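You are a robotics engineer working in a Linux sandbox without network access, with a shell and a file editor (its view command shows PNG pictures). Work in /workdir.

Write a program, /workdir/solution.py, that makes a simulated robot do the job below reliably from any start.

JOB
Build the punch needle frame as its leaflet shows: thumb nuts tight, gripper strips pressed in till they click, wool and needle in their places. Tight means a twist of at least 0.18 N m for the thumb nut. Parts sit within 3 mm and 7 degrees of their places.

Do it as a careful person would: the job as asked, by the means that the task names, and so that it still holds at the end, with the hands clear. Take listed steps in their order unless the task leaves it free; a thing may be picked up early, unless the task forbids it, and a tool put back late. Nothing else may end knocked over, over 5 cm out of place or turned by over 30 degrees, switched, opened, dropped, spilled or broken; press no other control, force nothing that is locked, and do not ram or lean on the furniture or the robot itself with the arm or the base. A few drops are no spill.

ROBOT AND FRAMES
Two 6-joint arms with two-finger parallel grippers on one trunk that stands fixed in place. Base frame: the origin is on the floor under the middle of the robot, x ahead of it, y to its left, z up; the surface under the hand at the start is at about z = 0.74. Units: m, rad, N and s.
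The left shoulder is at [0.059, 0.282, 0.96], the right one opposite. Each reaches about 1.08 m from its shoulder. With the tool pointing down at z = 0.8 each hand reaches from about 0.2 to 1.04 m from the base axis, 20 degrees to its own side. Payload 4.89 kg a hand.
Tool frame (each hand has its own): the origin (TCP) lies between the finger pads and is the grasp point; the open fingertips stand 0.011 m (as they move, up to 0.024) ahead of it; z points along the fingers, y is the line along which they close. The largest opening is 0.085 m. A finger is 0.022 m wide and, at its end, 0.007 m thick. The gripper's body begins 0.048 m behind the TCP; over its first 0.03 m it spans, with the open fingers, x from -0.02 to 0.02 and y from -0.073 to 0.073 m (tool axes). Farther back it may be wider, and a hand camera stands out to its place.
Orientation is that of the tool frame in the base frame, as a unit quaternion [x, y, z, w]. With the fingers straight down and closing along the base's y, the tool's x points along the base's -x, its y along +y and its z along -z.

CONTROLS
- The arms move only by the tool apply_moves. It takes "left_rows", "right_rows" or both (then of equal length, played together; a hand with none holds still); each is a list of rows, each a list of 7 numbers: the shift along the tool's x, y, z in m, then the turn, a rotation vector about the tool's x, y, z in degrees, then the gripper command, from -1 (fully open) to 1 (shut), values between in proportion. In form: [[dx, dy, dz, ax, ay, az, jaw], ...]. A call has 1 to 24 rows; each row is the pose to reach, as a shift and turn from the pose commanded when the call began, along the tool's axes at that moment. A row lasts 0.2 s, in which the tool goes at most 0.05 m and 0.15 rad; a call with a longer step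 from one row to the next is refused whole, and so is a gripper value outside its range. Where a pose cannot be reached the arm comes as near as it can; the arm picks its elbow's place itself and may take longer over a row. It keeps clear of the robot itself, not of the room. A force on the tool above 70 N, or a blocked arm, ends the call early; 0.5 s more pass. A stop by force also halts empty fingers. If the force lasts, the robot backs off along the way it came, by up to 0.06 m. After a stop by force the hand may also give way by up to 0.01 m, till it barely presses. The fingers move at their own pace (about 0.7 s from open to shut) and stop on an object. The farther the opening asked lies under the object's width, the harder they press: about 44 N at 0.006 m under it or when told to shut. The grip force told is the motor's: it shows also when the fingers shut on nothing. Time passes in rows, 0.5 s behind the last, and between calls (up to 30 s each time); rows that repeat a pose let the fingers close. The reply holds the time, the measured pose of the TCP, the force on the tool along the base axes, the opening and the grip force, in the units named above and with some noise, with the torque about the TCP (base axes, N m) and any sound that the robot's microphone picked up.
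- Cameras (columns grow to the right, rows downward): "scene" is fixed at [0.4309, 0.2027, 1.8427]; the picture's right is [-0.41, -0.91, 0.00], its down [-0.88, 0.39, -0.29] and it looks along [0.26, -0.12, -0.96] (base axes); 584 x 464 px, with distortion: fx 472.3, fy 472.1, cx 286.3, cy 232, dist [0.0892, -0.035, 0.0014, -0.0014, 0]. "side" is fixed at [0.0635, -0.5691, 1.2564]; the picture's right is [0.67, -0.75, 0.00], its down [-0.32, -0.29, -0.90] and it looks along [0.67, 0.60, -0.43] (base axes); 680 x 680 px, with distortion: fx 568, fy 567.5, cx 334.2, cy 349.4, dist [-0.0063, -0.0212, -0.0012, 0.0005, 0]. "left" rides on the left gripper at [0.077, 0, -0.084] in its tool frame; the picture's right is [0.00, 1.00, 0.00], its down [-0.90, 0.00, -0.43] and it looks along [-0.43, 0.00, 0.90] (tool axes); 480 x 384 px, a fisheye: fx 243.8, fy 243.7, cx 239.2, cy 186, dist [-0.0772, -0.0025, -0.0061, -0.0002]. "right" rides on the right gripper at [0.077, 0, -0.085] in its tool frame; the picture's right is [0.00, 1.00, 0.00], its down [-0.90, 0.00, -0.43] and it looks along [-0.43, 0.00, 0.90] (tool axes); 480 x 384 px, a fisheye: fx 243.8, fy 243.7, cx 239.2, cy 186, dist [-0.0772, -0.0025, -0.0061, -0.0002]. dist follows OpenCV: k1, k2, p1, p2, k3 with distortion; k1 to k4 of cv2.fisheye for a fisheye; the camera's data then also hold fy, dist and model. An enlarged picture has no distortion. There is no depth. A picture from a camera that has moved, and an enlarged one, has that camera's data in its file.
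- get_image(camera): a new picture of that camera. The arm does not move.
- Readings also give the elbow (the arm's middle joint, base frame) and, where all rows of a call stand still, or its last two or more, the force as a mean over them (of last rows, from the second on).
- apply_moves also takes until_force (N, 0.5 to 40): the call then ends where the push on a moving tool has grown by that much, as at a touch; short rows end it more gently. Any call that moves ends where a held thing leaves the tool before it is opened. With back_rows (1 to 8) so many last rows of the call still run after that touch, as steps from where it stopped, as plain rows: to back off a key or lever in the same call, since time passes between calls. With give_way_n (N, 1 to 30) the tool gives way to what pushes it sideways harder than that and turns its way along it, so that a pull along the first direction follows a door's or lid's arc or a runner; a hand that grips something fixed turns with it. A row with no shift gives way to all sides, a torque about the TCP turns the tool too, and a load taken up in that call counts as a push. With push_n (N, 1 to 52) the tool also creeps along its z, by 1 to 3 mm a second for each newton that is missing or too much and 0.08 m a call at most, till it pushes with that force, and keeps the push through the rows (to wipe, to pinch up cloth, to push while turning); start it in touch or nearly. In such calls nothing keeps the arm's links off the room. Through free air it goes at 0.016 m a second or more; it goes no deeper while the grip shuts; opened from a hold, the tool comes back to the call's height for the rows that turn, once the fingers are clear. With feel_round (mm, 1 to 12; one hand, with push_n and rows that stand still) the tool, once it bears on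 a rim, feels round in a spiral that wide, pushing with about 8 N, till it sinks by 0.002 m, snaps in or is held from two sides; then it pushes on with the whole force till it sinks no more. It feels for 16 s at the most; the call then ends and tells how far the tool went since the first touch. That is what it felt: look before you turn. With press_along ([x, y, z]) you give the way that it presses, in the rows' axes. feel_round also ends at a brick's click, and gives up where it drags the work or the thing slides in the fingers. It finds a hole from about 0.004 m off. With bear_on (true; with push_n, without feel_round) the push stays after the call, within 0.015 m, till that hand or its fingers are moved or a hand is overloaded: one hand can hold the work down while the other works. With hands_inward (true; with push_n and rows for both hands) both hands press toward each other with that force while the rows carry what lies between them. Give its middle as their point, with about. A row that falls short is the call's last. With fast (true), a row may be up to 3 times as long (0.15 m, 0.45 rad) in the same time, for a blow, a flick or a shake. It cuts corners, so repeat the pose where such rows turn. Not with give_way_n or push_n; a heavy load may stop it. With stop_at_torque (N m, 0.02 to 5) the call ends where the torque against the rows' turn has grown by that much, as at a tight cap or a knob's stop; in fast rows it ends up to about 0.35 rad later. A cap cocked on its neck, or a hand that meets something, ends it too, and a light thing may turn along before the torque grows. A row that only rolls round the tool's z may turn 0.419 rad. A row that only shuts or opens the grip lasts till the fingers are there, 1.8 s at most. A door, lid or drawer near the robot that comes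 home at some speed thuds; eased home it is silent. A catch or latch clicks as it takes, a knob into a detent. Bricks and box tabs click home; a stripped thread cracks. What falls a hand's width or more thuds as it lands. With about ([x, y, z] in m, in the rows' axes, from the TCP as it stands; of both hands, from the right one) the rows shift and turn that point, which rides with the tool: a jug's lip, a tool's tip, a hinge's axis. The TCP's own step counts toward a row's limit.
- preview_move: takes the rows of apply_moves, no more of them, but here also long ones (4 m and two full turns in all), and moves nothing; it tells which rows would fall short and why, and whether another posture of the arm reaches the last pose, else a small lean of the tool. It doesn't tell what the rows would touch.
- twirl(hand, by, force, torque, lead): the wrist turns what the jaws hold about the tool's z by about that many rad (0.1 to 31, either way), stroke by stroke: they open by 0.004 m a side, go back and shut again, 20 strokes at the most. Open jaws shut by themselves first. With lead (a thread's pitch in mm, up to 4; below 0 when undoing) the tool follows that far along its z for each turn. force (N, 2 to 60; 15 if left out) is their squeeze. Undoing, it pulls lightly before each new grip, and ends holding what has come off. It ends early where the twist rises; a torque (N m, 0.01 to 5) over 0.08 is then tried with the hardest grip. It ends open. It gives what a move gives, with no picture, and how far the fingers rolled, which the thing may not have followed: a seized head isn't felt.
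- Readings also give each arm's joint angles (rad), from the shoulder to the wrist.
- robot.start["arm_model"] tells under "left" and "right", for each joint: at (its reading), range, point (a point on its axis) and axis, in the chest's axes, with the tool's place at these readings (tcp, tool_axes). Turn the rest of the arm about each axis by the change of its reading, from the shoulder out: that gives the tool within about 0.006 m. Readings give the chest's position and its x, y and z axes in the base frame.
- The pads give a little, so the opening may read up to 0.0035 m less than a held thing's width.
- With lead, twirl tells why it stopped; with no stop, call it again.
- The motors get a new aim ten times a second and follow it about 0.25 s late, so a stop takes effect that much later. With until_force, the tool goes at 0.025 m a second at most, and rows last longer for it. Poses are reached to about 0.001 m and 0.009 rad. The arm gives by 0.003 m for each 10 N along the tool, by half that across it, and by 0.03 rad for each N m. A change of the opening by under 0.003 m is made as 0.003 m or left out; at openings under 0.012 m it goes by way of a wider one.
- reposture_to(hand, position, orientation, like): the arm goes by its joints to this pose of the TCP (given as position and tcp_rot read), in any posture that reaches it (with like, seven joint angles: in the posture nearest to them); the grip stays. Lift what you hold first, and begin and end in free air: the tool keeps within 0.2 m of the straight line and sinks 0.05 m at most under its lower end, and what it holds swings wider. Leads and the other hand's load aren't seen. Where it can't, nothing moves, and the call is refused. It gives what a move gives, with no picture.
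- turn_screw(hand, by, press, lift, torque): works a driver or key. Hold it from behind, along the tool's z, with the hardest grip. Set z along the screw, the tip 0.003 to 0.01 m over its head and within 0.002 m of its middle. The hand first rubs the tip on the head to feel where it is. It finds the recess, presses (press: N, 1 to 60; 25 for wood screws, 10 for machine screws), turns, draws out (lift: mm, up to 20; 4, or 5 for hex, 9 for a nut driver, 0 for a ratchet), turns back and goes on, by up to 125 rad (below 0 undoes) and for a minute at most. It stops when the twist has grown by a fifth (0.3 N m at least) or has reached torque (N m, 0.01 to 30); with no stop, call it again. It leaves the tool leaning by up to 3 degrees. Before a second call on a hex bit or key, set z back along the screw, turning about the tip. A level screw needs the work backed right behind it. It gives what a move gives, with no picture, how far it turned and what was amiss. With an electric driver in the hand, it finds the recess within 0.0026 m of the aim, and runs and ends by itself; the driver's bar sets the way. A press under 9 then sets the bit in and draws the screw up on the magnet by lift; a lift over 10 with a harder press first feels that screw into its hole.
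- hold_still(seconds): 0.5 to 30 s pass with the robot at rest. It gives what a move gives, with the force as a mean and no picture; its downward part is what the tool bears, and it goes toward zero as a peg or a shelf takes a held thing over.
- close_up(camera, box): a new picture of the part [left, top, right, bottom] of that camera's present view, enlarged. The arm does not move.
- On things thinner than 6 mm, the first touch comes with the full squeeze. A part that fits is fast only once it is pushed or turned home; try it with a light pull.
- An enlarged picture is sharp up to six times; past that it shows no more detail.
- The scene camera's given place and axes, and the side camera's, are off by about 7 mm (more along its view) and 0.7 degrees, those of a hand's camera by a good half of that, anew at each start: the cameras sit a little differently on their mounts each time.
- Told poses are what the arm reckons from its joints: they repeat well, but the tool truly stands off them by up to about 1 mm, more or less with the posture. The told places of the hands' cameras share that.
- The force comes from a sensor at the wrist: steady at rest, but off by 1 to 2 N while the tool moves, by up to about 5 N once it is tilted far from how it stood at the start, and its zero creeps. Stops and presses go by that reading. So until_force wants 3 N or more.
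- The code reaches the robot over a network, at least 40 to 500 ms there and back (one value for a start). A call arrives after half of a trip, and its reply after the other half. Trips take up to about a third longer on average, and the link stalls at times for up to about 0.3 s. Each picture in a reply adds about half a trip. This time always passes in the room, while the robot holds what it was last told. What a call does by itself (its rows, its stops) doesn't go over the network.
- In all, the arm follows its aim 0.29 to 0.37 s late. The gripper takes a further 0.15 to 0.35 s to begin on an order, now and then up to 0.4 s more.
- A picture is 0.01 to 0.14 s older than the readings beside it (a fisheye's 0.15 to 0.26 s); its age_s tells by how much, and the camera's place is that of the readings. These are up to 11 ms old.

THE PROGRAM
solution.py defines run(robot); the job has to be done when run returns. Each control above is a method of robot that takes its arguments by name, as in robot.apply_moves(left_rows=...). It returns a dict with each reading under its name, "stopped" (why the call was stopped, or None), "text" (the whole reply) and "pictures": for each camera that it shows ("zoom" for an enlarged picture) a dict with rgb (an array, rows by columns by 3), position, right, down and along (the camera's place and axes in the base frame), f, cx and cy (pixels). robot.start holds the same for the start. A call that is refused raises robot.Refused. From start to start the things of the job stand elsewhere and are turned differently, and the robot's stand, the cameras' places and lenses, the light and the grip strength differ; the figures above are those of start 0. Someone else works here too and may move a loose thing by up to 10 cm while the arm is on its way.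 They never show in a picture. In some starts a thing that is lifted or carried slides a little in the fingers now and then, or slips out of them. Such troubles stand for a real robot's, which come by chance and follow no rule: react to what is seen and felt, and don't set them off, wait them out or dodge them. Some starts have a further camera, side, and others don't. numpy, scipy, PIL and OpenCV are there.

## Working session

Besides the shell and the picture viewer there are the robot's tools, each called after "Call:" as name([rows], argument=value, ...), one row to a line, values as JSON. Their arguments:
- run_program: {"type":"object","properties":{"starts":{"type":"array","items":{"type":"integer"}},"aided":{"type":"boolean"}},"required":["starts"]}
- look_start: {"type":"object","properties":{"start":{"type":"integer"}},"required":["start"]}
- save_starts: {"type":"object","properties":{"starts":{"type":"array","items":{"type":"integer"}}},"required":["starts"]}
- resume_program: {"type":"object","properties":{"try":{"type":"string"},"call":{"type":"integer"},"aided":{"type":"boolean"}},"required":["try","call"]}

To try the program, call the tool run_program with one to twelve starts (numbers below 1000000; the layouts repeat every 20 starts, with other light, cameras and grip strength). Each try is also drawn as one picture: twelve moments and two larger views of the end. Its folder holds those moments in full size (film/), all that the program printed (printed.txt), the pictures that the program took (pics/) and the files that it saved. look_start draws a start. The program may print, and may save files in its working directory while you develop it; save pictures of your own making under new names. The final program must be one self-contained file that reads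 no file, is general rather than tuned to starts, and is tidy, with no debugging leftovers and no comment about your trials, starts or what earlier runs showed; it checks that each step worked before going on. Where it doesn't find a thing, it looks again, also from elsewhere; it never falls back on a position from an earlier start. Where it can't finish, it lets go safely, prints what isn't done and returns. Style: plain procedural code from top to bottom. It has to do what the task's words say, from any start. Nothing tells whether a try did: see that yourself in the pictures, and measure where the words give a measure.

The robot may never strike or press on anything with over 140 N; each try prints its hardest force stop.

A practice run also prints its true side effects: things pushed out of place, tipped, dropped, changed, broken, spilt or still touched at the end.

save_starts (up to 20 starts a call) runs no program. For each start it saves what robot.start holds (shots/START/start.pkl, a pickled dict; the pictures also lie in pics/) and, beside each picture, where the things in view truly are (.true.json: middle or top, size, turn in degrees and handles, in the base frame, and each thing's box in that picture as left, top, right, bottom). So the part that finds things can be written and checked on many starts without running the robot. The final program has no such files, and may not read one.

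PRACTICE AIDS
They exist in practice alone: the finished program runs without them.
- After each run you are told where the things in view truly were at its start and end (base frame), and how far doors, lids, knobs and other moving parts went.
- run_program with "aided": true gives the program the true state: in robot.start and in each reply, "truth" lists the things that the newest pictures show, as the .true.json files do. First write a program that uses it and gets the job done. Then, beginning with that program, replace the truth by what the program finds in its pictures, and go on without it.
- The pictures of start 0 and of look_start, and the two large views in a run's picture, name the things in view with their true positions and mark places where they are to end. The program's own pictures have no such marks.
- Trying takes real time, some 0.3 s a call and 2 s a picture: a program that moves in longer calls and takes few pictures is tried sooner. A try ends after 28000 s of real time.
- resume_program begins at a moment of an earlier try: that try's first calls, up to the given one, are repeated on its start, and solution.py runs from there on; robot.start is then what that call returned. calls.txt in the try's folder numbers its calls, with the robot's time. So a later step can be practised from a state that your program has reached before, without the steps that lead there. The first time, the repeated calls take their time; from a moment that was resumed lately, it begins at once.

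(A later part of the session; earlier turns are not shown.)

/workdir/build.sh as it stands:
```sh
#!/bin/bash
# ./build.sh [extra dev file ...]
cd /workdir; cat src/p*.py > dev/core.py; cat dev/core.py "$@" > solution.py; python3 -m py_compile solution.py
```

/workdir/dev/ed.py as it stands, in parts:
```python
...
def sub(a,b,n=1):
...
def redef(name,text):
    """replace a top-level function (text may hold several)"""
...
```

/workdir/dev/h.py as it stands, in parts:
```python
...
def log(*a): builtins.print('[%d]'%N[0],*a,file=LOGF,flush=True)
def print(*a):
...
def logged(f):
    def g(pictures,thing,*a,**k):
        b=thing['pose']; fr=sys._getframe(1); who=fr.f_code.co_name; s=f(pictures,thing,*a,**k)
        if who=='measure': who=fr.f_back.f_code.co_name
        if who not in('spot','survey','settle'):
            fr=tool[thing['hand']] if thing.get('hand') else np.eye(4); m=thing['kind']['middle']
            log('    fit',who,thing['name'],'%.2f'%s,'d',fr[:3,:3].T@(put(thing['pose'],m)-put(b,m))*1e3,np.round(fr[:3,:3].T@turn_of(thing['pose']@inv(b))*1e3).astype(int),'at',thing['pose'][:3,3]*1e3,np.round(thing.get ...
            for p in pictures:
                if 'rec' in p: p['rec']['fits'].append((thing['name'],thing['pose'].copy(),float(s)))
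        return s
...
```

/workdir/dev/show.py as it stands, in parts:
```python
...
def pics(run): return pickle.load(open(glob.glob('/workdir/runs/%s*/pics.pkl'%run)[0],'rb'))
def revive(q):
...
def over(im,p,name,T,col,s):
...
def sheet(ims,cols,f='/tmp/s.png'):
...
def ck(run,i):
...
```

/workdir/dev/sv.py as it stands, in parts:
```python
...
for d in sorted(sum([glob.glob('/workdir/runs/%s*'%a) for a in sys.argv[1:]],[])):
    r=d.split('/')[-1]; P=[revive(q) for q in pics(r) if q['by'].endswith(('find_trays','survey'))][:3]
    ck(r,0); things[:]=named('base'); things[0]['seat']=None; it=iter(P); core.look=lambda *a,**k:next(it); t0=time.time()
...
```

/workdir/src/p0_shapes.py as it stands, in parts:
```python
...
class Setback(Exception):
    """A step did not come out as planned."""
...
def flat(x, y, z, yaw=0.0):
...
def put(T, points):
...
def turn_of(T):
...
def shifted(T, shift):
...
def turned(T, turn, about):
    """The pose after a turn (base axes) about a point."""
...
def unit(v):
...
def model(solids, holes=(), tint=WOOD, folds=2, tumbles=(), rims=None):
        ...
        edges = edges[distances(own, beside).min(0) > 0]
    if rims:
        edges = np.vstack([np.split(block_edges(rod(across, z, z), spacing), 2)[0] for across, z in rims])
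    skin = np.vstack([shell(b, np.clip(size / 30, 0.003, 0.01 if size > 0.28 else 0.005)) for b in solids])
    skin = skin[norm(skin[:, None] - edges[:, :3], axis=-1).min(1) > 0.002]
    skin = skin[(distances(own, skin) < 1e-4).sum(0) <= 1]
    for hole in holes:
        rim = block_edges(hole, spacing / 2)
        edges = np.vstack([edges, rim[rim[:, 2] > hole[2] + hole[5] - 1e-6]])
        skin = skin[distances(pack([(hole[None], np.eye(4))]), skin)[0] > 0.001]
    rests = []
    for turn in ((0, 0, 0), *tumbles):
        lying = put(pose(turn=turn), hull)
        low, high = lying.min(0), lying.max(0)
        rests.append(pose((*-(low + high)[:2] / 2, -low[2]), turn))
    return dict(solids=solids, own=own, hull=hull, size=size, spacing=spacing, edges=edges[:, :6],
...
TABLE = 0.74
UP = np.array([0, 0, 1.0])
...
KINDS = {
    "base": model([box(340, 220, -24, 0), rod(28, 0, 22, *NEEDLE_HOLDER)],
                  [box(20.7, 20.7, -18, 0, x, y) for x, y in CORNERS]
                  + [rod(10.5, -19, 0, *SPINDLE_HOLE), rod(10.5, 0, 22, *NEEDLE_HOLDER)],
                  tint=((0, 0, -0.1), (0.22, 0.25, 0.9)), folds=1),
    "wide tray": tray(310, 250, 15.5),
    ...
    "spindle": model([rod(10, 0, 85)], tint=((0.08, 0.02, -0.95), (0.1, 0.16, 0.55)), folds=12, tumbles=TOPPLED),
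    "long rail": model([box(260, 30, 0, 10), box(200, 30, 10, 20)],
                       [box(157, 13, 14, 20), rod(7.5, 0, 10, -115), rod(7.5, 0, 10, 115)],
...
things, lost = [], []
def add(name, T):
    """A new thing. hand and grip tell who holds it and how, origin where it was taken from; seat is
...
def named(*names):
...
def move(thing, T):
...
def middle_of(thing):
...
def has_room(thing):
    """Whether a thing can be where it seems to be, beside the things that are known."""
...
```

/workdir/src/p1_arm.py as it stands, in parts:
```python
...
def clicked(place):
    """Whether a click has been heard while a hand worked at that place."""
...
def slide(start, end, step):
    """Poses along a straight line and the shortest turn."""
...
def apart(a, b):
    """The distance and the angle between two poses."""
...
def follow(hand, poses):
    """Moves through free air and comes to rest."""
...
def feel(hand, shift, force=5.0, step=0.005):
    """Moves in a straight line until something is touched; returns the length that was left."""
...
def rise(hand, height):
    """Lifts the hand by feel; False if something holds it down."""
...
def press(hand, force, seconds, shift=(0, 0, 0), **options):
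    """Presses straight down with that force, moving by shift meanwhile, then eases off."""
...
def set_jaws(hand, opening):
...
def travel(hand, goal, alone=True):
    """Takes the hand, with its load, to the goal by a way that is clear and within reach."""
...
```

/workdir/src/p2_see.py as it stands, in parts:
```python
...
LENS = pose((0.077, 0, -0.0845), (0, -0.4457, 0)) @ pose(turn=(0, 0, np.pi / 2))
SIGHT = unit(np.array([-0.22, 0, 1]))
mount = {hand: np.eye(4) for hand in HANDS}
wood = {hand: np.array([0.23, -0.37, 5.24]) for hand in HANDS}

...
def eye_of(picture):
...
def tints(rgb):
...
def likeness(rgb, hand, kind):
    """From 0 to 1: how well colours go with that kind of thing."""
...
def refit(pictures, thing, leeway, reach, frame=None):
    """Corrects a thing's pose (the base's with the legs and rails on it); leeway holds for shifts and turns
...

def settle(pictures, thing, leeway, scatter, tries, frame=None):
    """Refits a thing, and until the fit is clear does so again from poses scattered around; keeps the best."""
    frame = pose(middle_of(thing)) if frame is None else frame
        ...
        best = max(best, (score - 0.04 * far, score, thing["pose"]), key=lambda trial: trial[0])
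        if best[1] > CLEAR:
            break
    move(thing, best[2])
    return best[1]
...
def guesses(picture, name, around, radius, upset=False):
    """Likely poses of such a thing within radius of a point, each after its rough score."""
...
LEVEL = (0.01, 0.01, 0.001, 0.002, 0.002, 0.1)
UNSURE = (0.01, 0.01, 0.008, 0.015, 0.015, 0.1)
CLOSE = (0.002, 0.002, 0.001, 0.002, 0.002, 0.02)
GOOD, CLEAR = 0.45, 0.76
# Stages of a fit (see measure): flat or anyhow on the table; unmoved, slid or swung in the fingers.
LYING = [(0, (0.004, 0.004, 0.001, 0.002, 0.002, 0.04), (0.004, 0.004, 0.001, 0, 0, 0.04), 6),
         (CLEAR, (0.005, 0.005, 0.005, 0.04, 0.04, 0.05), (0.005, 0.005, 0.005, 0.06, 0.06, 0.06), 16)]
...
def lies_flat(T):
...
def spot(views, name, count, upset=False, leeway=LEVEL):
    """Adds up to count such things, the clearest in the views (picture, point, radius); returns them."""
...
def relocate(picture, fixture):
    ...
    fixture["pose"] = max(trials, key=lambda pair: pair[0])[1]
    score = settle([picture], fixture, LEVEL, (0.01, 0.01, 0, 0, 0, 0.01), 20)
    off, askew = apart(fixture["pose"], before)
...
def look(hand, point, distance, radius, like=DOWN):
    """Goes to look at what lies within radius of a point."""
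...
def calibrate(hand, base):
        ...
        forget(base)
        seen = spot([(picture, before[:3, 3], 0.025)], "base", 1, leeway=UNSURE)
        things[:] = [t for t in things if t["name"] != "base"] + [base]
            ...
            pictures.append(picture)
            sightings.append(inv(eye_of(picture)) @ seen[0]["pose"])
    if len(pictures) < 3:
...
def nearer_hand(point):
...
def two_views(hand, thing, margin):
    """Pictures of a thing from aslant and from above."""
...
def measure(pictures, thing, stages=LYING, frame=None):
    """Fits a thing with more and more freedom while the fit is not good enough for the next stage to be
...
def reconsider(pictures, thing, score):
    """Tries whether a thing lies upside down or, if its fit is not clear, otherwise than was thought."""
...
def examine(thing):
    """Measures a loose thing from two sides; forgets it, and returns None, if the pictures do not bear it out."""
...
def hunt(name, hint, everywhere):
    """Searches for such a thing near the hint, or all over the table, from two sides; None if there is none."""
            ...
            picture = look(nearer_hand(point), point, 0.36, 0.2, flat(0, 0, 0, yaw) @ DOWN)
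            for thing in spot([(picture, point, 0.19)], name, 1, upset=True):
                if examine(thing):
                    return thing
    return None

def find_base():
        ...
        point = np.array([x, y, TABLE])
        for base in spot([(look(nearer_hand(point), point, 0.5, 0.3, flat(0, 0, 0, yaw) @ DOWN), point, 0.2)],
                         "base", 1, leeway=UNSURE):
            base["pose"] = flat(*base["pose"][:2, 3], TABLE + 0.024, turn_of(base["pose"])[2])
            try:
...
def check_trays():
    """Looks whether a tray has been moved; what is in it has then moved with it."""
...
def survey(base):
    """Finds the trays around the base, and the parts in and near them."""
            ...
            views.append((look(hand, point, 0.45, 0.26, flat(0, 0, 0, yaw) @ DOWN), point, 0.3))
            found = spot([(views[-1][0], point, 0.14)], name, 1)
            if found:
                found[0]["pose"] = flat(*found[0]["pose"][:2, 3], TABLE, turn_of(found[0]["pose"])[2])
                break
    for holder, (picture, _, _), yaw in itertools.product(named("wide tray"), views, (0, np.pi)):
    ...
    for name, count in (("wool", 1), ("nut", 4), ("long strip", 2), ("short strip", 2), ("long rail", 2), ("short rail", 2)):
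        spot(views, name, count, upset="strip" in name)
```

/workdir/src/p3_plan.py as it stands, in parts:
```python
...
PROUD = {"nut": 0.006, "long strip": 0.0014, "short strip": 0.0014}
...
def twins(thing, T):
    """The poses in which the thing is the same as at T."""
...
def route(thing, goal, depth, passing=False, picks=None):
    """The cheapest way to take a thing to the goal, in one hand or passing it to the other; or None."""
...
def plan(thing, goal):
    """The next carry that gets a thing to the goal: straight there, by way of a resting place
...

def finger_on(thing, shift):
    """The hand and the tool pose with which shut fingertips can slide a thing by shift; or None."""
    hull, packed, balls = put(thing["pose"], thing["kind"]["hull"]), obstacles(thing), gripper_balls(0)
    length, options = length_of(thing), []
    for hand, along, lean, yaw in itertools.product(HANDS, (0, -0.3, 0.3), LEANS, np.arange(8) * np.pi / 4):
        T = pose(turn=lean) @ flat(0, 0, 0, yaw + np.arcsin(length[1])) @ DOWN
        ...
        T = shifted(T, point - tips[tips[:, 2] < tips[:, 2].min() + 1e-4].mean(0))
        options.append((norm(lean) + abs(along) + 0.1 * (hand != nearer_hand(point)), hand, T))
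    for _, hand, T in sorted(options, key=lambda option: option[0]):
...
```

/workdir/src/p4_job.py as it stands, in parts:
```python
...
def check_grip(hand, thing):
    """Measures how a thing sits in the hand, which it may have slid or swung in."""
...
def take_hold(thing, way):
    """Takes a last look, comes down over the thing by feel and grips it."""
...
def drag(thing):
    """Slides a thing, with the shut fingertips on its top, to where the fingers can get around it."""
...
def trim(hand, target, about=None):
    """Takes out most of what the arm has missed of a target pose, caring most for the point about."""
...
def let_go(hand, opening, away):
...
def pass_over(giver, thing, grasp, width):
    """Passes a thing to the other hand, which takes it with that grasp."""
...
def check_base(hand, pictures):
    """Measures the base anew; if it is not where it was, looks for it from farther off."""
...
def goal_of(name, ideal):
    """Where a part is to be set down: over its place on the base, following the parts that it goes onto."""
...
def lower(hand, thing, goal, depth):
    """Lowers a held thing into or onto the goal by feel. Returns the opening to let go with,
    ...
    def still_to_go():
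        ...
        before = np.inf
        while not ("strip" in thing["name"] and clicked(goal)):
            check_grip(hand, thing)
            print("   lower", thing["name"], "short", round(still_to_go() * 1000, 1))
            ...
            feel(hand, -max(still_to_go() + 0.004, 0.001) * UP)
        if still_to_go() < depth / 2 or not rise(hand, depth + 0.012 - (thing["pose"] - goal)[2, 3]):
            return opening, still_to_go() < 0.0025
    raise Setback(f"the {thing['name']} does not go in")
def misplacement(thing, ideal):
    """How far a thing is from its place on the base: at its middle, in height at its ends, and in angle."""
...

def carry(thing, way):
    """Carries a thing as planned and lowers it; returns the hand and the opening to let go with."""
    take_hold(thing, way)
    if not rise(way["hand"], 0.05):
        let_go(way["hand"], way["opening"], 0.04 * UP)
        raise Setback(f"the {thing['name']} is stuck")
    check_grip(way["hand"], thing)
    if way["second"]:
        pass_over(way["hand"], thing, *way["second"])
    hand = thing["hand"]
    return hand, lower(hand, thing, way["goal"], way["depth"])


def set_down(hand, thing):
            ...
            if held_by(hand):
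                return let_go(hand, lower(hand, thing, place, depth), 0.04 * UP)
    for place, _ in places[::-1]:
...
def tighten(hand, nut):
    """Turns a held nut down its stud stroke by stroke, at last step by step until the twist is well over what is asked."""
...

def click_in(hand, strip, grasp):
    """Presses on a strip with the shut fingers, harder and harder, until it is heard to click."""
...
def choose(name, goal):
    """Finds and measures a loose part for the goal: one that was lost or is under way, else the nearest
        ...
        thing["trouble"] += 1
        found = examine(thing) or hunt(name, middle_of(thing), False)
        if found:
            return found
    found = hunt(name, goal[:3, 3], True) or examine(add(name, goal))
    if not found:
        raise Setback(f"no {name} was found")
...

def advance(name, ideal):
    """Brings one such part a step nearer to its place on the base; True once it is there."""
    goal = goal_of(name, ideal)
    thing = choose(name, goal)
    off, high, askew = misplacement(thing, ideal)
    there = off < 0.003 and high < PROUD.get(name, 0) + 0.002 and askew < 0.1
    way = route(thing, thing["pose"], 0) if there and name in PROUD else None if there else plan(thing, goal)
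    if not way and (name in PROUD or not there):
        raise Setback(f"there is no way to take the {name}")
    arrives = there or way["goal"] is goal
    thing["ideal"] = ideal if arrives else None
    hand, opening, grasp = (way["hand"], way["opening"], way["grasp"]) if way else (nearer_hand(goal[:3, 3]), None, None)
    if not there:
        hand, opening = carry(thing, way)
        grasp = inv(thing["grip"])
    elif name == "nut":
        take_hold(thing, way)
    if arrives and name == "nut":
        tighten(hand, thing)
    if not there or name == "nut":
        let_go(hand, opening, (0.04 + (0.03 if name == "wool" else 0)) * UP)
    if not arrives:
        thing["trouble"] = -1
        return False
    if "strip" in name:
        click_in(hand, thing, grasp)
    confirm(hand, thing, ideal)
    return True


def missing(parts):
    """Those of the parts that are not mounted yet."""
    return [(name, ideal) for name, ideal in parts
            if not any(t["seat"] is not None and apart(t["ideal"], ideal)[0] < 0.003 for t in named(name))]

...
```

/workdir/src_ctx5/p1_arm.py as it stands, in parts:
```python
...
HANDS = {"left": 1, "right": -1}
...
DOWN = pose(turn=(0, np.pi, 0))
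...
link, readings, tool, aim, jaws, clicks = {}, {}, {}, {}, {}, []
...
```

```bash
cd /workdir && python3 - <<'E'
import sys; sys.path.insert(0,'dev')
from ed import *
sub('return opening, still_to_go() < 0.0025','return opening, abs(still_to_go()) < 0.0025')
sub('''def finger_on(thing, shift):
    """The hand and the tool pose with which shut fingertips can slide a thing by shift; or None."""''',
'''def finger_on(thing, shift=(0, 0, 0), alongs=(0, -0.3, 0.3)):
    """The hand and the tool pose with which shut fingertips bear on a thing's top, at one of those
    shares of its length from the middle, and can move by shift; or None."""''')
sub('itertools.product(HANDS, (0, -0.3, 0.3), LEANS,','itertools.product(HANDS, alongs, LEANS,')
sub('''options.append((norm(lean) + abs(along) + 0.1 * (hand != nearer_hand(point)), hand, T))''',
'''options.append((norm(lean) + abs(along) + np.dot(apart(aim[hand], T), (0.5, 0.05)), hand, T))''')
redef('carry','''
def carry(thing, way):
    """Carries a thing as planned and lowers it; returns what lower returns."""
    take_hold(thing, way)
    if not rise(way["hand"], 0.05):
        let_go(way["hand"], way["opening"], 0.04 * UP)
        raise Setback(f"the {thing['name']} is stuck")
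    check_grip(way["hand"], thing)
    if way["second"]:
        pass_over(way["hand"], thing, *way["second"])
    return lower(thing["hand"], thing, way["goal"], way["depth"])
''')
sub('return let_go(hand, lower(hand, thing, place, depth), 0.04 * UP)','return let_go(hand, lower(hand, thing, place, depth)[0], 0.04 * UP)')
redef('click_in','''
def click_in(strip):
    """Presses on a strip with the shut fingers, harder and harder, until it is heard to click."""
    for along in (0, 0.3, -0.3):
        way = not clicked(strip["pose"]) and finger_on(strip, alongs=[along])
        if not way:
            continue
        hand, above = way[0], shifted(way[1], 0.022 * UP)
        set_jaws(hand, 0)
        travel(hand, above)
        trim(hand, above)
        sits = abs(feel(hand, -0.026 * UP) - 0.0055) < 0.0035
        for force in (22, 36, 50):
            if sits and not clicked(strip["pose"]):
                press(hand, force, 2)
        follow(hand, slide(aim[hand], shifted(aim[hand], 0.03 * UP), 0.01))
        if not sits:
            break
    if not clicked(strip["pose"]):
        raise Setback(f"the {strip['name']} does not click in")
''')
redef('confirm','''
def confirm(hand, thing, felt):
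    """Looks whether a part that was let go sits in its place; more sharply unless it was felt to."""
    pictures = two_views(hand, thing, 0.07)
    if not check_base(hand, pictures):
        raise Setback("the base did not show where it was")
    thing["pose"] = shifted(goal_of(thing["name"], thing["ideal"]), -PROUD.get(thing["name"], 0) * UP)
    score = measure(pictures, thing, LYING[:1 if felt else None])
    off, high, askew = misplacement(thing, thing["ideal"])
    print("   confirm", felt, round(float(score), 2), round(off * 1000, 1), round(high * 1000, 1), round(np.degrees(askew), 1))
    if score < GOOD or off > 0.0045 or high > 0.0026 or askew > 0.1:
        raise Setback(f"the {thing['name']} does not sit in its place")


def count_in(thing):
    """Counts a part as mounted; a rail keeps the place that it was seen to have."""
    base, ideal = named("base")[0], thing["ideal"]
    seen = inv(base["pose"]) @ thing["pose"]
    thing["seat"] = flat(*seen[:2, 3], ideal[2, 3], turn_of(seen)[2]) if "rail" in thing["name"] else ideal
    move(base, base["pose"])
''')
redef('advance','''
def advance(name, ideal):
    """Brings one such part a step nearer to its place on the base; True once it is there."""
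    goal = goal_of(name, ideal)
    thing = choose(name, goal)
    off, high, askew = misplacement(thing, ideal)
    hand, felt, thing["ideal"] = nearer_hand(goal[:3, 3]), False, ideal
    if off > 0.004 or high > PROUD.get(name, 0) + 0.002 or askew > 0.1:
        way = plan(thing, goal)
        if not way or way["goal"] is not goal:
            thing["ideal"] = None
        opening, felt = carry(thing, way) if way else (drag(thing), False)
    elif name == "nut":
        way = route(thing, thing["pose"], 0)
        if not way:
            raise Setback("there is no way to turn the nut")
        take_hold(thing, way)
        opening = way["opening"]
    if thing["hand"]:
        hand = thing["hand"]
        if name == "nut" and thing["ideal"] is not None:
            tighten(hand, thing)
        let_go(hand, opening, (0.07 if name == "wool" else 0.04) * UP)
    if thing["ideal"] is None:
        thing["trouble"] = -1
        return False
    thing["ideal"] = min(twins(thing, ideal), key=lambda T: apart(named("base")[0]["pose"] @ T, thing["pose"])[1])
    if "strip" in name:
        click_in(thing)
    else:
        confirm(hand, thing, felt)
    count_in(thing)
    return True
''')
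sub('''        found = examine(thing) or hunt(name, middle_of(thing), False)
''','''        found = examine(thing)
        if not found:
            check_trays()
            found = hunt(name, middle_of(thing), False)
''')
E
grep -h -o "heard[^/]*" runs/021_*/log.txt | sort | uniq -c | sort -rn | head; grep -h "tight \[" runs/021_*/log.txt | head -3; grep -h "confirm" runs/021_*/log.txt | grep -v fit | awk '{print $3}' | sort -n | uniq -c | head -20 | tr '\n' ';'
```

```text
     25 heard: snap
      3 heard: thud 
      1 heard: thud
[388]     tight [0.01, -0.06, 0.37] [-0.2, 0.1, 0.0] calls 46
[467]     tight [0.39, -0.1, 0.36] [-1.2, 1.3, -1.9] calls 48
[538]     tight [0.19, 0.23, 0.27] [4.4, -2.2, -0.2] calls 44
      1 0.55;      1 0.58;      1 0.63;      2 0.64;      1 0.65;      3 0.66;      2 0.67;      2 0.68;      5 0.69;      2 0.7;      3 0.71;      2 0.72;      2 0.73;      2 0.74;      6 0.75;      8 0.76;     10 0.77;     13 0.78;      7 0.79;      8 0.8;
```

```bash
cd /workdir && python3 - <<'E'
import sys; sys.path.insert(0,'dev')
from ed import *
sub('''        while not ("strip" in thing["name"] and clicked(goal)):
''','''        while not clicked(thing):
''')
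sub('''        if still_to_go() < depth / 2 or not rise(''','''        if clicked(thing) or still_to_go() < depth / 2 or not rise(''')
redef('clicked','''
def clicked(thing):
    """Whether it is a strip, and a click has been heard while a hand worked there."""
    return "strip" in thing["name"] and any(norm((click - middle_of(thing)) / [6, 6, 3]) < 0.012 for click in clicks)
''')
sub('clicked(strip["pose"])','clicked(strip)',3)
sub('''    """Carries a thing as planned and lowers it; returns what lower returns."""''','''    """Carries a thing as planned and lowers it; returns the hand that holds it, and what lower returns."""''')
sub('''    return lower(thing["hand"], thing, way["goal"], way["depth"])''','''    return thing["hand"], *lower(thing["hand"], thing, way["goal"], way["depth"])''')
redef('advance','''
def bring_nearer(thing, way):
    """Takes a thing that cannot go straight to its place to a resting place, or else slides it."""
    thing["ideal"] = None
    if way:
        hand, opening, _ = carry(thing, way)
        let_go(hand, opening, 0.04 * UP)
    else:
        drag(thing)
    thing["trouble"] = -1


def advance(name, ideal):
    """Brings one such part a step nearer to its place on the base; True once it is there."""
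    goal = goal_of(name, ideal)
    thing = choose(name, goal)
    off, high, askew = misplacement(thing, ideal)
    hand, opening, felt, thing["ideal"] = nearer_hand(goal[:3, 3]), None, False, ideal
    if (off > 0.004 or high > PROUD.get(name, 0) + 0.002 or askew > 0.1) and not (clicked(thing) and off < 0.01):
        way = plan(thing, goal)
        if not way or way["goal"] is not goal:
            bring_nearer(thing, way)
            return False
        hand, opening, felt = carry(thing, way)
    elif name == "nut":
        way = route(thing, thing["pose"], 0)
        if not way:
            raise Setback("there is no way to turn the nut")
        take_hold(thing, way)
        hand, opening = way["hand"], way["opening"]
    if name == "nut":
        tighten(hand, thing)
    if opening:
        let_go(hand, opening, (0.07 if name == "wool" else 0.04) * UP)
    thing["ideal"] = min(twins(thing, ideal), key=lambda T: apart(named("base")[0]["pose"] @ T, thing["pose"])[1])
    if "strip" in name:
        click_in(thing)
    else:
        confirm(hand, thing, felt)
    count_in(thing)
    return True
''')
E
sed -i "s/if who not in('spot','survey','settle'):/if who not in('spot','survey','settle','<listcomp>') and not (who in ('reconsider','relocate') and f.__name__=='refit'):/" dev/h.py
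./build.sh && python3 --version && (time python3 dev/sv.py 021) 2>&1 | tail -20
```

```text
Python 3.13.15
021_start60 12s {} [] []
021_start64 11s {} [] []
021_start65 12s {} [] []
021_start66 14s {} [] [('wool', 0.63)]
Traceback (most recent call last):
  File "/workdir/dev/sv.py", line 7, in <module>
    ck(r,0); things[:]=named('base'); things[0]['seat']=None; it=iter(P); core.look=lambda *a,**k:next(it); t0=time.time()
    ~~^^^^^
  File "/workdir/dev/show.py", line 32, in ck
    S=pickle.load(open(glob.glob('/workdir/runs/%s*/ck%02d.pkl'%(run,i))[0],'rb')); things[:]=[dict(t,kind=KINDS[t['name']]) for t in S['things']]
                       ~~~~~~~~~~~~~~~~~~~~~~~~~~~~~~~~~~~~~~~~~~~~~~~~~^^^
IndexError: list index out of range

real	0m50.366s
user	0m54.942s
sys	0m0.568s
```

```bash
cd /workdir && python3 - <<'E'
import sys; sys.path.insert(0,'dev')
from ed import *
sub('any(norm((click - middle_of(thing)) / [6, 6, 3]) < 0.012 for click in clicks)','any(norm(click - middle_of(thing)) < 0.075 for click in clicks)')
E
./build.sh; sed -i "s/    r=d.split('\/')\[-1\];/    if not glob.glob(d+'\/ck00.pkl'): continue\n    r=d.split('\/')[-1];/" dev/sv.py; (time python3 dev/sv.py 020 021_start68 021_start69 021_start7) 2>&1 | tail -24
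```

```text
020_start44 11s {} [] []
020_start45 14s {} [] []
020_start46 12s {} [] []
020_start47 15s {'short strip': 1} [] []
020_start48 12s {} [] [('wool', 0.71)]
020_start49 12s {} [] []
020_start50 13s {} [] []
020_start51 12s {} [('short rail', 11)] []
020_start52 15s {} [] [('wool', 0.7), ('long strip', 0.7)]
020_start53 13s {} [] []
020_start54 14s {} [] []
020_start55 15s {} [] []
021_start68 13s {} [] []
021_start69 17s {} [] [('narrow tray', 0.72)]
021_start70 13s {'long strip': 1} [] []
021_start72 13s {} [] []
021_start73 14s {} [] []
021_start74 16s {} [('leg', 5), ('needle', 5)] []
021_start76 16s {} [('leg', 5), ('leg', 5), ('leg', 6), ('leg', 6), ('spindle', 6), ('needle', 6)] []

real	4m21.220s
user	4m44.058s
sys	0m0.986s
```

```bash
cd /workdir && cat > dev/t20.py <<'E'
import sys,time; sys.path.insert(0,'/workdir/dev')
from show import *
np.set_printoptions(precision=1,suppress=True,linewidth=200)
# base in 67
for q in pics('021_start67')[:3]:
    p=revive(q); things.clear(); pt=put(eye_of(p),[0,0,0.5]); t=time.time()
    pt=[np.array([x,y,TABLE]) for x,y in ((0.72,0.1),(0.62,-0.15),(0.62,0.35))][[r['n'] for r in pics('021_start67')].index(q['n'])]
    print(q['n'],[(b['score'],b['pose'][:3,3]*1e3) for b in spot([(p,pt,0.2)],'base',1,leeway=UNSURE)],time.time()-t)
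def ex(run,n,name):
    P=[q for q in pics(run) if q['n']<=n and 'two_views' in q['by']][-2:]; ps=[revive(q) for q in P]
    f=[f for f in P[-1]['fits'] if f[0]==name][0]
    th=min(named(name),key=lambda t:norm(t['pose'][:3,3]-f[1][:3,3])); t=time.time()
    s=measure(ps,th); s2=reconsider(ps,th,s); print(run,n,name,'%.2f -> %.2f'%(s,s2),th['pose'][:3,3]*1e3,np.degrees(turn_of(th['pose'])),'%.0fs'%(time.time()-t))
    ims=[]
    for p in ps:
        im=p['rgb'].copy(); over(im,p,name,th['pose'],(0,255,0),1); ims.append(im)
    return ims
ims=[]
for n in (308,575,673,850): ims+=ex('021_start60',n,'nut')[1:]*(n in(575,850))
import re
L=[l for l in open(glob.glob('/workdir/runs/021_start72/log.txt')[0]) if 'fit examine long rail' in l]
print(''.join(l[:110]+'\n' for l in L))
for n in sorted({int(l[1:l.index(']')]) for l in L if int(l[1:l.index(']')])>250})[:3]: ims+=ex('021_start72',n,'long rail')[1:]
sheet(ims,3)
E
python3 dev/t20.py
```

```text
6 [(np.float64(0.9915247996719811), array([624.8, 113. , 763.3]))] 1.8870794773101807
9 [(np.float64(0.49919108590025396), array([ 623. , -200.3,  757.6]))] 2.01311993598938
12 [] 0.04355311393737793
021_start60 308 nut 0.91 -> 0.91 [622.9 197.2 745.6] [ 0. -0.  0.] 0s
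021_start60 575 nut 0.68 -> 0.78 [626.2  73.3 760.3] [-177.1   -7.4   -2.8] 2s
021_start60 673 nut 0.69 -> 0.76 [716.7 -26.1 874.9] [-174.7   43.    -0.3] 3s
021_start60 850 nut 0.79 -> 0.79 [716.2 -25.7 854.8] [ -0.    0.  -27.7] 0s
[201]     fit examine long rail 0.91 d [ 0.5  0.3 -0.6] [ 0  0 -2] at [728.8 560.6 745.1] 

[230]     fit examine long rail 0.18 d [-1.8 -0.2 -0.6] [  0   0 -12] at [884.3 239.8 847.1] 

[230]     fit examine long rail 0.76 d [-0.5  0.1 -8.9] [50 74 -5] at [884.9 240.6 838.8] 

[238]     fit examine long rail 0.81 d [0.7 0.7 0.3] [ 0  0 -2] at [726.5 619.  745.9] 

[257]     fit examine long rail 0.20 d [-2.  -1.3 -1.1] [0 0 8] at [746.5 433.3 760.1] 

[257]     fit examine long rail 0.47 d [ 4.5  1.7 10.2] [-31  41  -1] at [753.1 436.2 770.8] 

[271]     fit examine long rail 0.49 d [-0.1  1.3 -0.2] [ 0  0 30] at [753.  437.3 770.7] 

[271]     fit examine long rail 0.57 d [-7.1  5.3  1.2] [-35   2   4] at [745.8 442.7 771.5] 

[284]     fit examine long rail 0.36 d [-2.2  1.6 -0.4] [0 0 3] at [740.1 424.5 760.5] 

[284]     fit examine long rail 0.37 d [-2.3  1.4 -0.4] [-12   4   3] at [739.9 424.4 760.6] 

[290]     fit examine long rail 0.34 d [ 5.6 -0.2 -0.8] [0 0 7] at [709.3 537.8 760.1] 

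[290]     fit examine long rail 0.35 d [ 5.2 -0.5 -3.6] [-11  14   0] at [708.9 537.5 757.3] 

[298]     fit examine long rail 0.18 d [-3.3  2.9 -1. ] [ 0  0 -7] at [769.5 403.8 754. ] 

[298]     fit examine long rail 0.26 d [-4.8  3.6 -0.2] [-28 -44 -11] at [768.  404.4 754.8] 

[304]     fit examine long rail 0.25 d [-4.4 -1.1 -2. ] [ 0  0 -7] at [746.8 434.7 758.8] 

[304]     fit examine long rail 0.47 d [ 1.8  1.9 10.8] [-42  43  -5] at [752.9 437.7 771. ] 

[317]     fit examine long rail 0.33 d [-1.   1.1  0.2] [0 0 4] at [745.1 421.1 761.2] 

[317]     fit examine long rail 0.33 d [-0.6  0.8  0.3] [5 5 3] at [745.5 420.9 761.2] 

[327]     fit examine long rail 0.18 d [-0.3  0.8 -0.3] [ 0  0 -8] at [770.9 403.  754.7] 

[327]     fit examine long rail 0.25 d [ 0.1  1.6 -4.1] [ 40 -44  -3] at [771.3 403.8 750.4] 

[333]     fit examine long rail 0.19 d [-2.  -0.2 -0.1] [0 0 1] at [754.5 443.  760.7] 

[333]     fit examine long rail 0.47 d [  1.   -6.2 -10.3] [ 43 -21  -2] at [757.5 437.1 750.9] 

[339]     fit examine long rail 0.52 d [ 1.9 -0.   0. ] [0 0 0] at [759.4 437.  750.9] 

[339]     fit examine long rail 0.50 d [-0.9  1.   1.8] [ 19 -11  -2] at [758.5 438.  752.9] 


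021_start72 257 long rail 0.47 -> 0.82 [720.3 444.4 765.4] [ -0.    0.1 142.4] 4s
021_start72 271 long rail 0.57 -> 0.82 [720.4 444.6 765.8] [ -0.   -0.  144.2] 4s
021_start72 284 long rail 0.36 -> 0.85 [720.2 444.2 765.3] [ -0.1   0.  144.2] 4s
```

View /tmp/s.png

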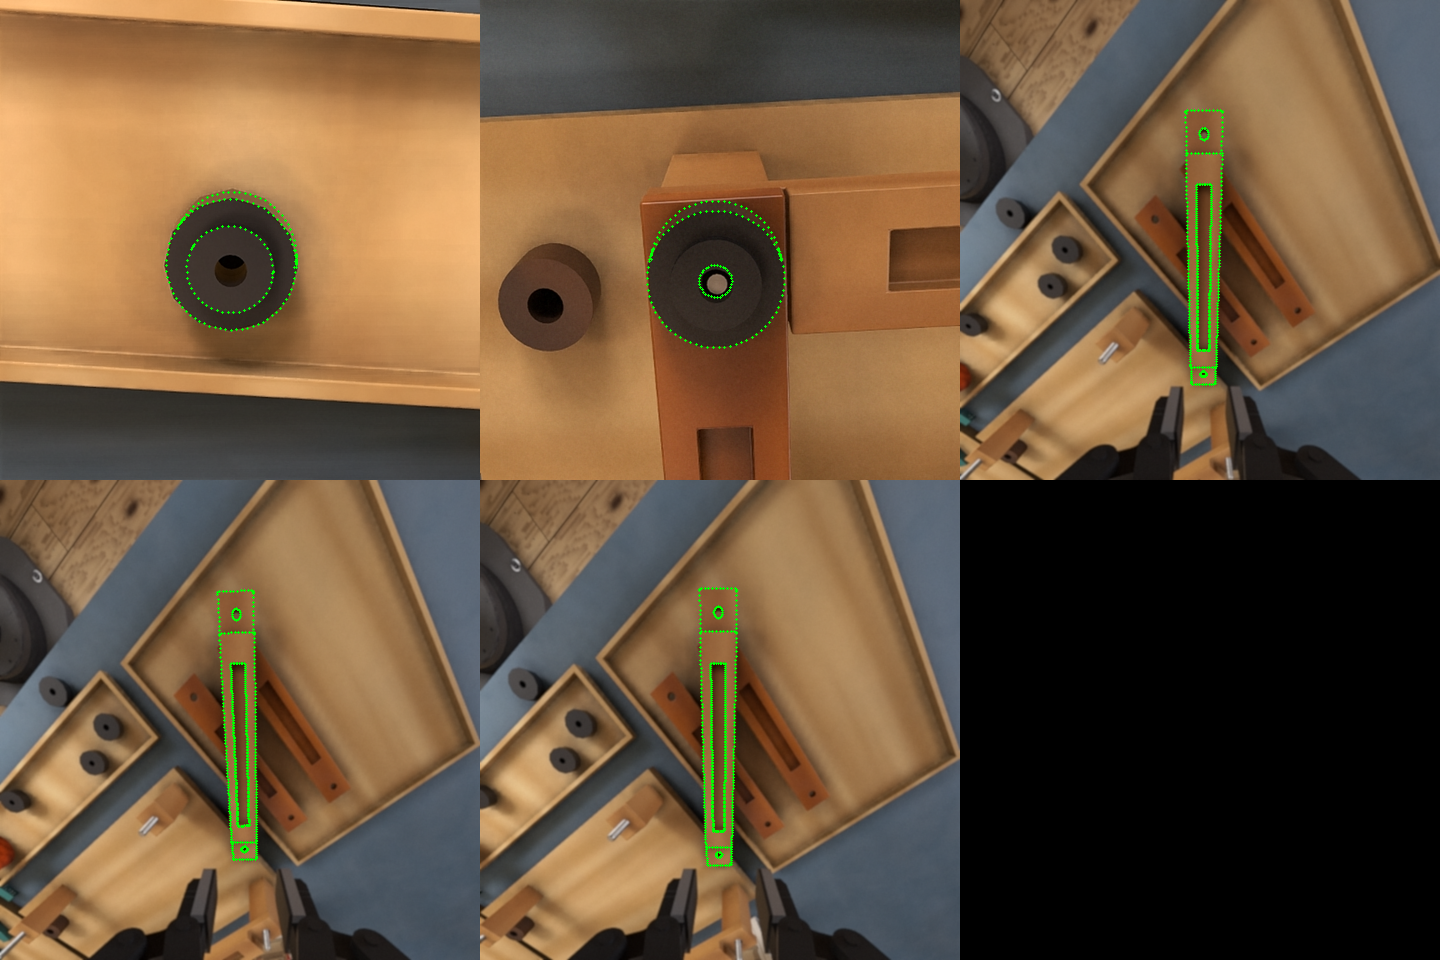

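```bash
cd /workdir && python3 - <<'E'
import sys; sys.path.insert(0,'dev')
from ed import *
sub('rim[rim[:, 2] > hole[2] + hole[5] - 1e-6]','rim[np.abs(rim[:, 2] - hole[2]) > hole[5] - 1e-6]')
E
./build.sh; grep -h survey runs/021_start70/log.txt runs/020_start47/log.txt runs/021_start76/log.txt runs/021_start74/log.txt | cut -c1-420
cat > dev/t21.py <<'E'
import sys,time; sys.path.insert(0,'/workdir/dev')
from show import *
from util import truth
np.set_printoptions(precision=1,suppress=True,linewidth=200)
ims=[]
for r,k in (('021_start76',0),('021_start74',0),('021_start70',0),('020_start47',0),('020_start51',2)):
    P=[revive(q) for q in pics(r) if q['by'].endswith(('find_trays','survey'))][:3]
    ck(r,0); things[:]=named('base'); things[0]['seat']=None; it=iter(P); core.look=lambda *a,**k:next(it)
    survey(things[0]); print(r,[(t['pose'][:3,3]*1e3,round(t['score'],2)) for t in named('wide tray')])
    im=P[k]['rgb'].copy()
    for t in things: over(im,P[k],t['name'],t['pose'],(0,255,0),1)
    ims.append(im)
sheet(ims,3)
E
python3 dev/t21.py
```

```text
[30] survey [('base', 0.83), ('wide tray', 0.9), ('narrow tray', 0.82), ('wide tray', 0.95), ('wool', 0.76), ('nut', 0.97), ('nut', 0.88), ('nut', 0.95), ('nut', 0.84), ('long strip', 0.99), ('short strip', 0.99), ('short strip', 0.8), ('long rail', 0.96), ('long rail', 0.95), ('short rail', 0.96), ('short rail', 0.91)]
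[30] survey [('base', 0.99), ('wide tray', 0.94), ('narrow tray', 0.87), ('wide tray', 0.76), ('wool', 0.84), ('nut', 0.97), ('nut', 0.97), ('nut', 0.95), ('nut', 0.91), ('long strip', 0.91), ('long strip', 0.87), ('short strip', 0.71), ('long rail', 0.98), ('long rail', 0.84), ('short rail', 0.96), ('short rail', 0.94)]
[30] survey [('base', 1.0), ('wide tray', 0.77), ('narrow tray', 0.95), ('wide tray', 1.0), ('wool', 0.76), ('nut', 0.98), ('nut', 1.0), ('nut', 0.98), ('nut', 0.95), ('long strip', 0.87), ('long strip', 0.74), ('short strip', 0.93), ('short strip', 0.97), ('long rail', 0.99), ('long rail', 0.98), ('short rail', 0.96), ('short rail', 0.94)]
[31] survey [('base', 0.97), ('wide tray', 0.78), ('narrow tray', 0.93), ('wide tray', 1.0), ('wool', 0.83), ('nut', 0.96), ('nut', 0.97), ('nut', 0.9), ('nut', 0.79), ('long strip', 1.0), ('long strip', 0.97), ('short strip', 1.0), ('short strip', 1.0), ('long rail', 0.98), ('long rail', 0.99), ('short rail', 0.97), ('short rail', 0.86)]
021_start76 [(array([ 631.5, -115.5,  740. ]), np.float64(0.77)), (array([607.7, 563.6, 740. ]), np.float64(1.0))]
021_start74 [(array([ 766., -186.,  740.]), np.float64(0.78)), (array([748.3, 502.3, 740. ]), np.float64(1.0))]
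021_start70 [(array([ 731.4, -211.4,  740. ]), np.float64(0.9)), (array([761.5, 435.3, 740. ]), np.float64(0.95))]
020_start47 [(array([ 610.4, -208. ,  740. ]), np.float64(0.94)), (array([600.5, 477.6, 740. ]), np.float64(0.95))]
020_start51 [(array([ 610.5, -126.6,  740. ]), np.float64(0.93)), (array([651.6, 582.2, 740. ]), np.float64(1.0))]
```

View /tmp/s.png

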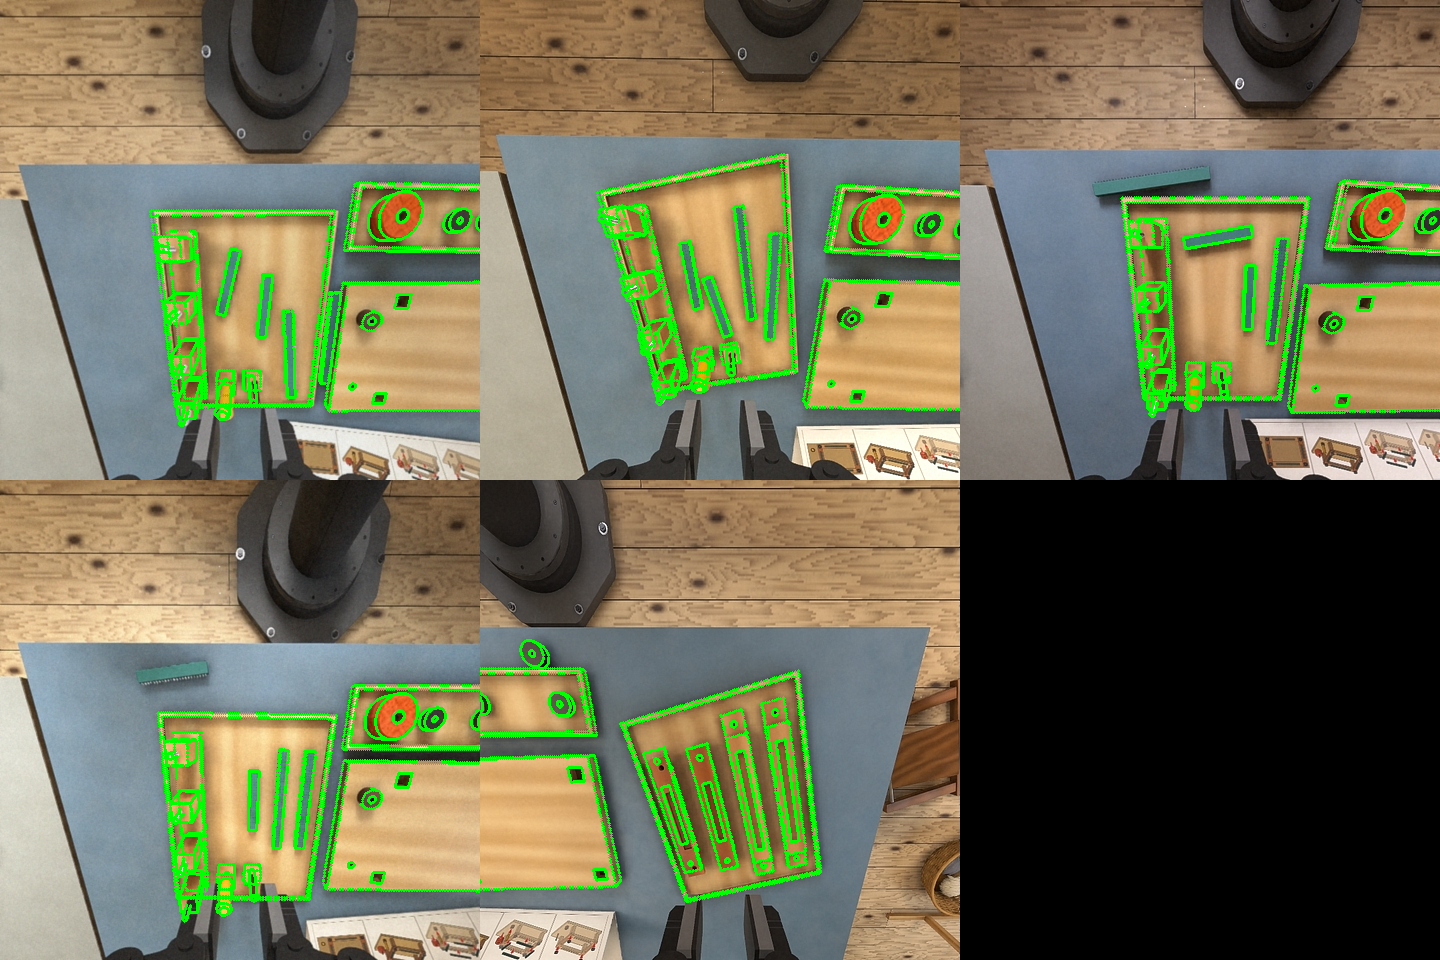

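```bash
cd /workdir && cat > dev/t22.py <<'E'
import sys,time; sys.path.insert(0,'/workdir/dev')
from show import *
np.set_printoptions(precision=2,suppress=True,linewidth=200)
for r,px in (('021_start70',[(190,178),(160,182),(258,238),(320,290)]),('020_start47',[(172,190),(160,192),(254,320),(282,320)])):
    p=[revive(q) for q in pics(r) if q['by'].endswith(('find_trays','survey'))][0]; ck(r,0)
    for x,y in px: c=p['smooth'][y,x]; print(r,c,tints(c)-wood['right'],likeness(c,'right',KINDS['long strip']))
    d=(np.array(px[0])-p['centre'])/p['f']; E=eye_of(p); ray=E[:3,:3]@np.r_[d,1]; w=E[:3,3]+ray*(0.75-E[2,3])/ray[2]; print(w, named('base')[0]['pose'][:2,3]+[-0.06,-0.33])
    name='long strip' if '70' in r else 'short strip'
    things[:]=[t for t in things if 'strip' not in t['name']]
    for rad,c in ((0.05,w),(0.3,np.r_[named('base')[0]['pose'][:2,3]+[-0.06,-0.33],TABLE])):
        print([(round(float(s),2),tuple(np.round(T[:2,3],2).tolist())) for s,T in guesses(p,name,np.r_[c[:2],TABLE],rad,True)])
E
python3 dev/t22.py
```

```text
021_start70 [ 82.93 131.78 131.58] [-0.68  0.37 -0.05] 0.9200674593362157
021_start70 [ 84.01 135.39 134.86] [-0.69  0.37 -0.03] 0.9026575370159251
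021_start70 [ 70.88 122.49 122.31] [-0.75  0.37 -0.12] 0.8552276980309822
021_start70 [82.6  94.67 83.33] [-0.37  0.26 -0.36] 0.772868572562384
[ 0.55 -0.3   0.75] [ 0.74 -0.23]
[(0.74, (0.56, -0.3)), (0.73, (0.55, -0.3)), (0.69, (0.56, -0.29)), (0.61, (0.55, -0.28)), (0.61, (0.57, -0.32)), (0.6, (0.56, -0.32)), (0.59, (0.56, -0.28)), (0.59, (0.55, -0.32)), (0.56, (0.55, -0.28)), (0.54, (0.55, -0.31))]
[(0.94, (0.7, -0.11)), (0.92, (0.7, -0.12)), (0.92, (0.7, -0.11)), (0.85, (0.72, -0.11)), (0.81, (0.72, -0.12)), (0.8, (0.72, -0.11)), (0.79, (0.69, -0.11)), (0.77, (0.68, -0.12)), (0.77, (0.7, -0.11)), (0.75, (0.73, -0.11))]
020_start47 [ 80.46 137.55 129.12] [-0.71  0.32 -0.21] 0.973188884615896
020_start47 [ 78.67 134.55 126.14] [-0.71  0.32 -0.24] 0.976261859217583
020_start47 [ 82.68 141.31 131.69] [-0.71  0.31 -0.19] 0.9705333777408593
020_start47 [106.78 130.04 110.59] [-0.39  0.23 -0.27] 0.7680745725713224
[ 0.4  -0.31  0.75] [ 0.57 -0.22]
[(0.72, (0.41, -0.31)), (0.69, (0.41, -0.31)), (0.68, (0.4, -0.31)), (0.61, (0.41, -0.3)), (0.6, (0.4, -0.3)), (0.58, (0.4, -0.3)), (0.56, (0.41, -0.31)), (0.55, (0.41, -0.32)), (0.54, (0.4, -0.32)), (0.53, (0.4, -0.29))]
[(0.92, (0.58, -0.19)), (0.91, (0.55, -0.11)), (0.91, (0.61, -0.15)), (0.91, (0.58, -0.2)), (0.91, (0.55, -0.15)), (0.9, (0.61, -0.11)), (0.9, (0.58, -0.19)), (0.88, (0.55, -0.12)), (0.88, (0.62, -0.15)), (0.88, (0.55, -0.11))]
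```

```bash
cd /workdir && python3 - <<'E'
import sys; sys.path.insert(0,'dev')
from ed import *
redef('spot','''
def spot(views, name, upset=False, leeway=LEVEL):
    """Adds and returns the clearest such thing in the views (picture, point, radius) that is not known yet; or None."""
    kind, trials = KINDS[name], []
    for picture, around, radius in views:
        for rough, T in (upset_guesses if upset else guesses)(picture, name, around, radius):
            trial = dict(name=name, kind=kind, pose=T)
            score = refit([picture], trial, leeway if lies_flat(T) else UNSURE, np.clip(kind["size"] / 60, 0.002, 0.005))
            if score > GOOD and has_room(trial):
                trials.append((score + 2 * rough, picture, trial["pose"]))
    if not trials:
        return None
    _, picture, T = max(trials, key=lambda entry: entry[0])
    thing, scatter = add(name, T), max(0.003, kind["size"] / 30)
    thing["score"] = settle([picture], thing, leeway, (scatter, scatter, 0, 0, 0, 0.01), 30, enough=0.9)
    return thing
''')
sub('def settle(pictures, thing, leeway, scatter, tries, frame=None):','def settle(pictures, thing, leeway, scatter, tries, frame=None, enough=CLEAR):')
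sub('until the fit is clear does so again','until the fit is good enough does so again')
sub('        if best[1] > CLEAR:\n','        if best[1] > enough:\n')
sub('GOOD, CLEAR = 0.45, 0.76\n','')
sub('SIGHT = unit(np.array([-0.22, 0, 1]))\n','SIGHT = unit(np.array([-0.22, 0, 1]))\nGOOD, CLEAR = 0.45, 0.76\n')
sub('(0.01, 0.01, 0, 0, 0, 0.01), 20)','(0.01, 0.01, 0, 0, 0, 0.01), 30, enough=0.9)')
sub('seen = spot([(picture, before[:3, 3], 0.025)], "base", 1, leeway=UNSURE)','seen = spot([(picture, before[:3, 3], 0.025)], "base", leeway=UNSURE)')
sub('seen[0]["pose"]','seen["pose"]')
sub('''            for thing in spot([(picture, point, 0.19)], name, 1, upset=True):
                if examine(thing):
                    return thing
''','''            thing = spot([(picture, point, 0.19)], name, upset=True)
            if thing and examine(thing):
                return thing
''')
sub('''        for base in spot([(look(nearer_hand(point), point, 0.5, 0.3, flat(0, 0, 0, yaw) @ DOWN), point, 0.2)],
                         "base", 1, leeway=UNSURE):
''','''        picture = look(nearer_hand(point), point, 0.5, 0.3, flat(0, 0, 0, yaw) @ DOWN)
        base = spot([(picture, point, 0.2)], "base", leeway=UNSURE)
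        if base:
''')
sub('''            found = spot([(views[-1][0], point, 0.14)], name, 1)
            if found:
                found[0]["pose"] = flat(*found[0]["pose"][:2, 3], TABLE, turn_of(found[0]["pose"])[2])
''','''            holder = spot([(views[-1][0], point, 0.14)], name)
            if holder:
                holder["pose"] = flat(*holder["pose"][:2, 3], TABLE, turn_of(holder["pose"])[2])
''')
sub('''        spot(views, name, count, upset="strip" in name)''','''        for _ in range(count):
            spot(views, name, upset="strip" in name)''')
E
./build.sh; (python3 dev/sv.py 020 > /tmp/a.txt 2>&1 & python3 dev/sv.py 021 019 > /tmp/b.txt 2>&1; wait); cat /tmp/a.txt /tmp/b.txt
```

```text
020_start44 29s {} [] []
020_start45 37s {} [] []
020_start46 33s {} [] []
020_start47 43s {} [] []
020_start48 33s {} [] [('wool', 0.71)]
020_start49 33s {} [] []
020_start50 30s {} [] []
020_start51 29s {} [('short rail', 7)] []
020_start52 39s {} [] [('wool', 0.7)]
020_start53 34s {} [] []
020_start54 33s {} [] []
020_start55 34s {} [] []
019_start40 29s {} [] []
019_start41 47s {} [] []
019_start42 46s {} [] [('wool', 0.65)]
019_start43 39s {} [] []
021_start60 34s {} [] []
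021_start64 30s {} [] []
021_start65 30s {} [] []
021_start66 36s {} [] [('wool', 0.64)]
021_start68 33s {} [] []
021_start69 39s {} [] [('narrow tray', 0.72)]
021_start70 30s {} [] []
021_start72 31s {} [] []
021_start73 29s {} [] []
021_start74 35s {} [] []
021_start76 37s {} [] []
```

```bash
cd /workdir && cat > dev/t23.py <<'E'
import sys,time; sys.path.insert(0,'/workdir/dev')
from show import *
np.set_printoptions(precision=1,suppress=True,linewidth=200)
out=[]
for d in sorted(glob.glob('/workdir/runs/021*')):
    r=d.split('/')[-1]; P=[q for q in pics(r) if 'two_views' in q['by']]
    for a,b in zip(P,P[1:]):
        F=[f for f in b['fits'] if f[0]=='nut']
        if F and b['n']-a['n']<4 and [f for f in a['fits'] if f[0]=='nut'] and F[0][2]>0.3 and np.allclose(F[0][1],[f for f in a['fits'] if f[0]=='nut'][0][1]):
            ps=[revive(a),revive(b)]; th=min(named('nut'),key=lambda t:norm(t['pose'][:3,3]-F[0][1][:3,3])); th['pose']=F[0][1]; th['seat']=None
            s=measure(ps,th); T=th['pose']; th['pose']=turned(T,np.pi*T[:3,0],middle_of(th)); s2=refit(ps,th,UNSURE,0.004)
            out.append((round(s2-s,2),round(s,2),r[-2:],b['n'],int(T[2,3]*1e3)))
print(len(out)); print([tuple(float(v) if not isinstance(v,(str,int)) else v for v in o) for o in sorted(out)[::-1][:16]])
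E
python3 dev/t23.py
```

```text
81
[(0.17, 0.66, '60', 575, 740), (0.08, 0.71, '60', 673, 854), (0.07, 0.71, '60', 762, 855), (0.03, 0.74, '60', 938, 854), (0.01, 0.78, '60', 850, 854), (-0.18, 0.75, '65', 430, 858), (-0.19, 0.69, '64', 581, 858), (-0.2, 0.78, '65', 500, 858), (-0.2, 0.78, '60', 544, 858), (-0.21, 0.79, '73', 546, 858), (-0.21, 0.76, '68', 520, 858), (-0.21, 0.76, '68', 360, 858), (-0.22, 0.79, '70', 438, 858), (-0.23, 0.84, '60', 394, 859), (-0.23, 0.78, '64', 358, 859), (-0.24, 0.85, '76', 464, 858)]
```

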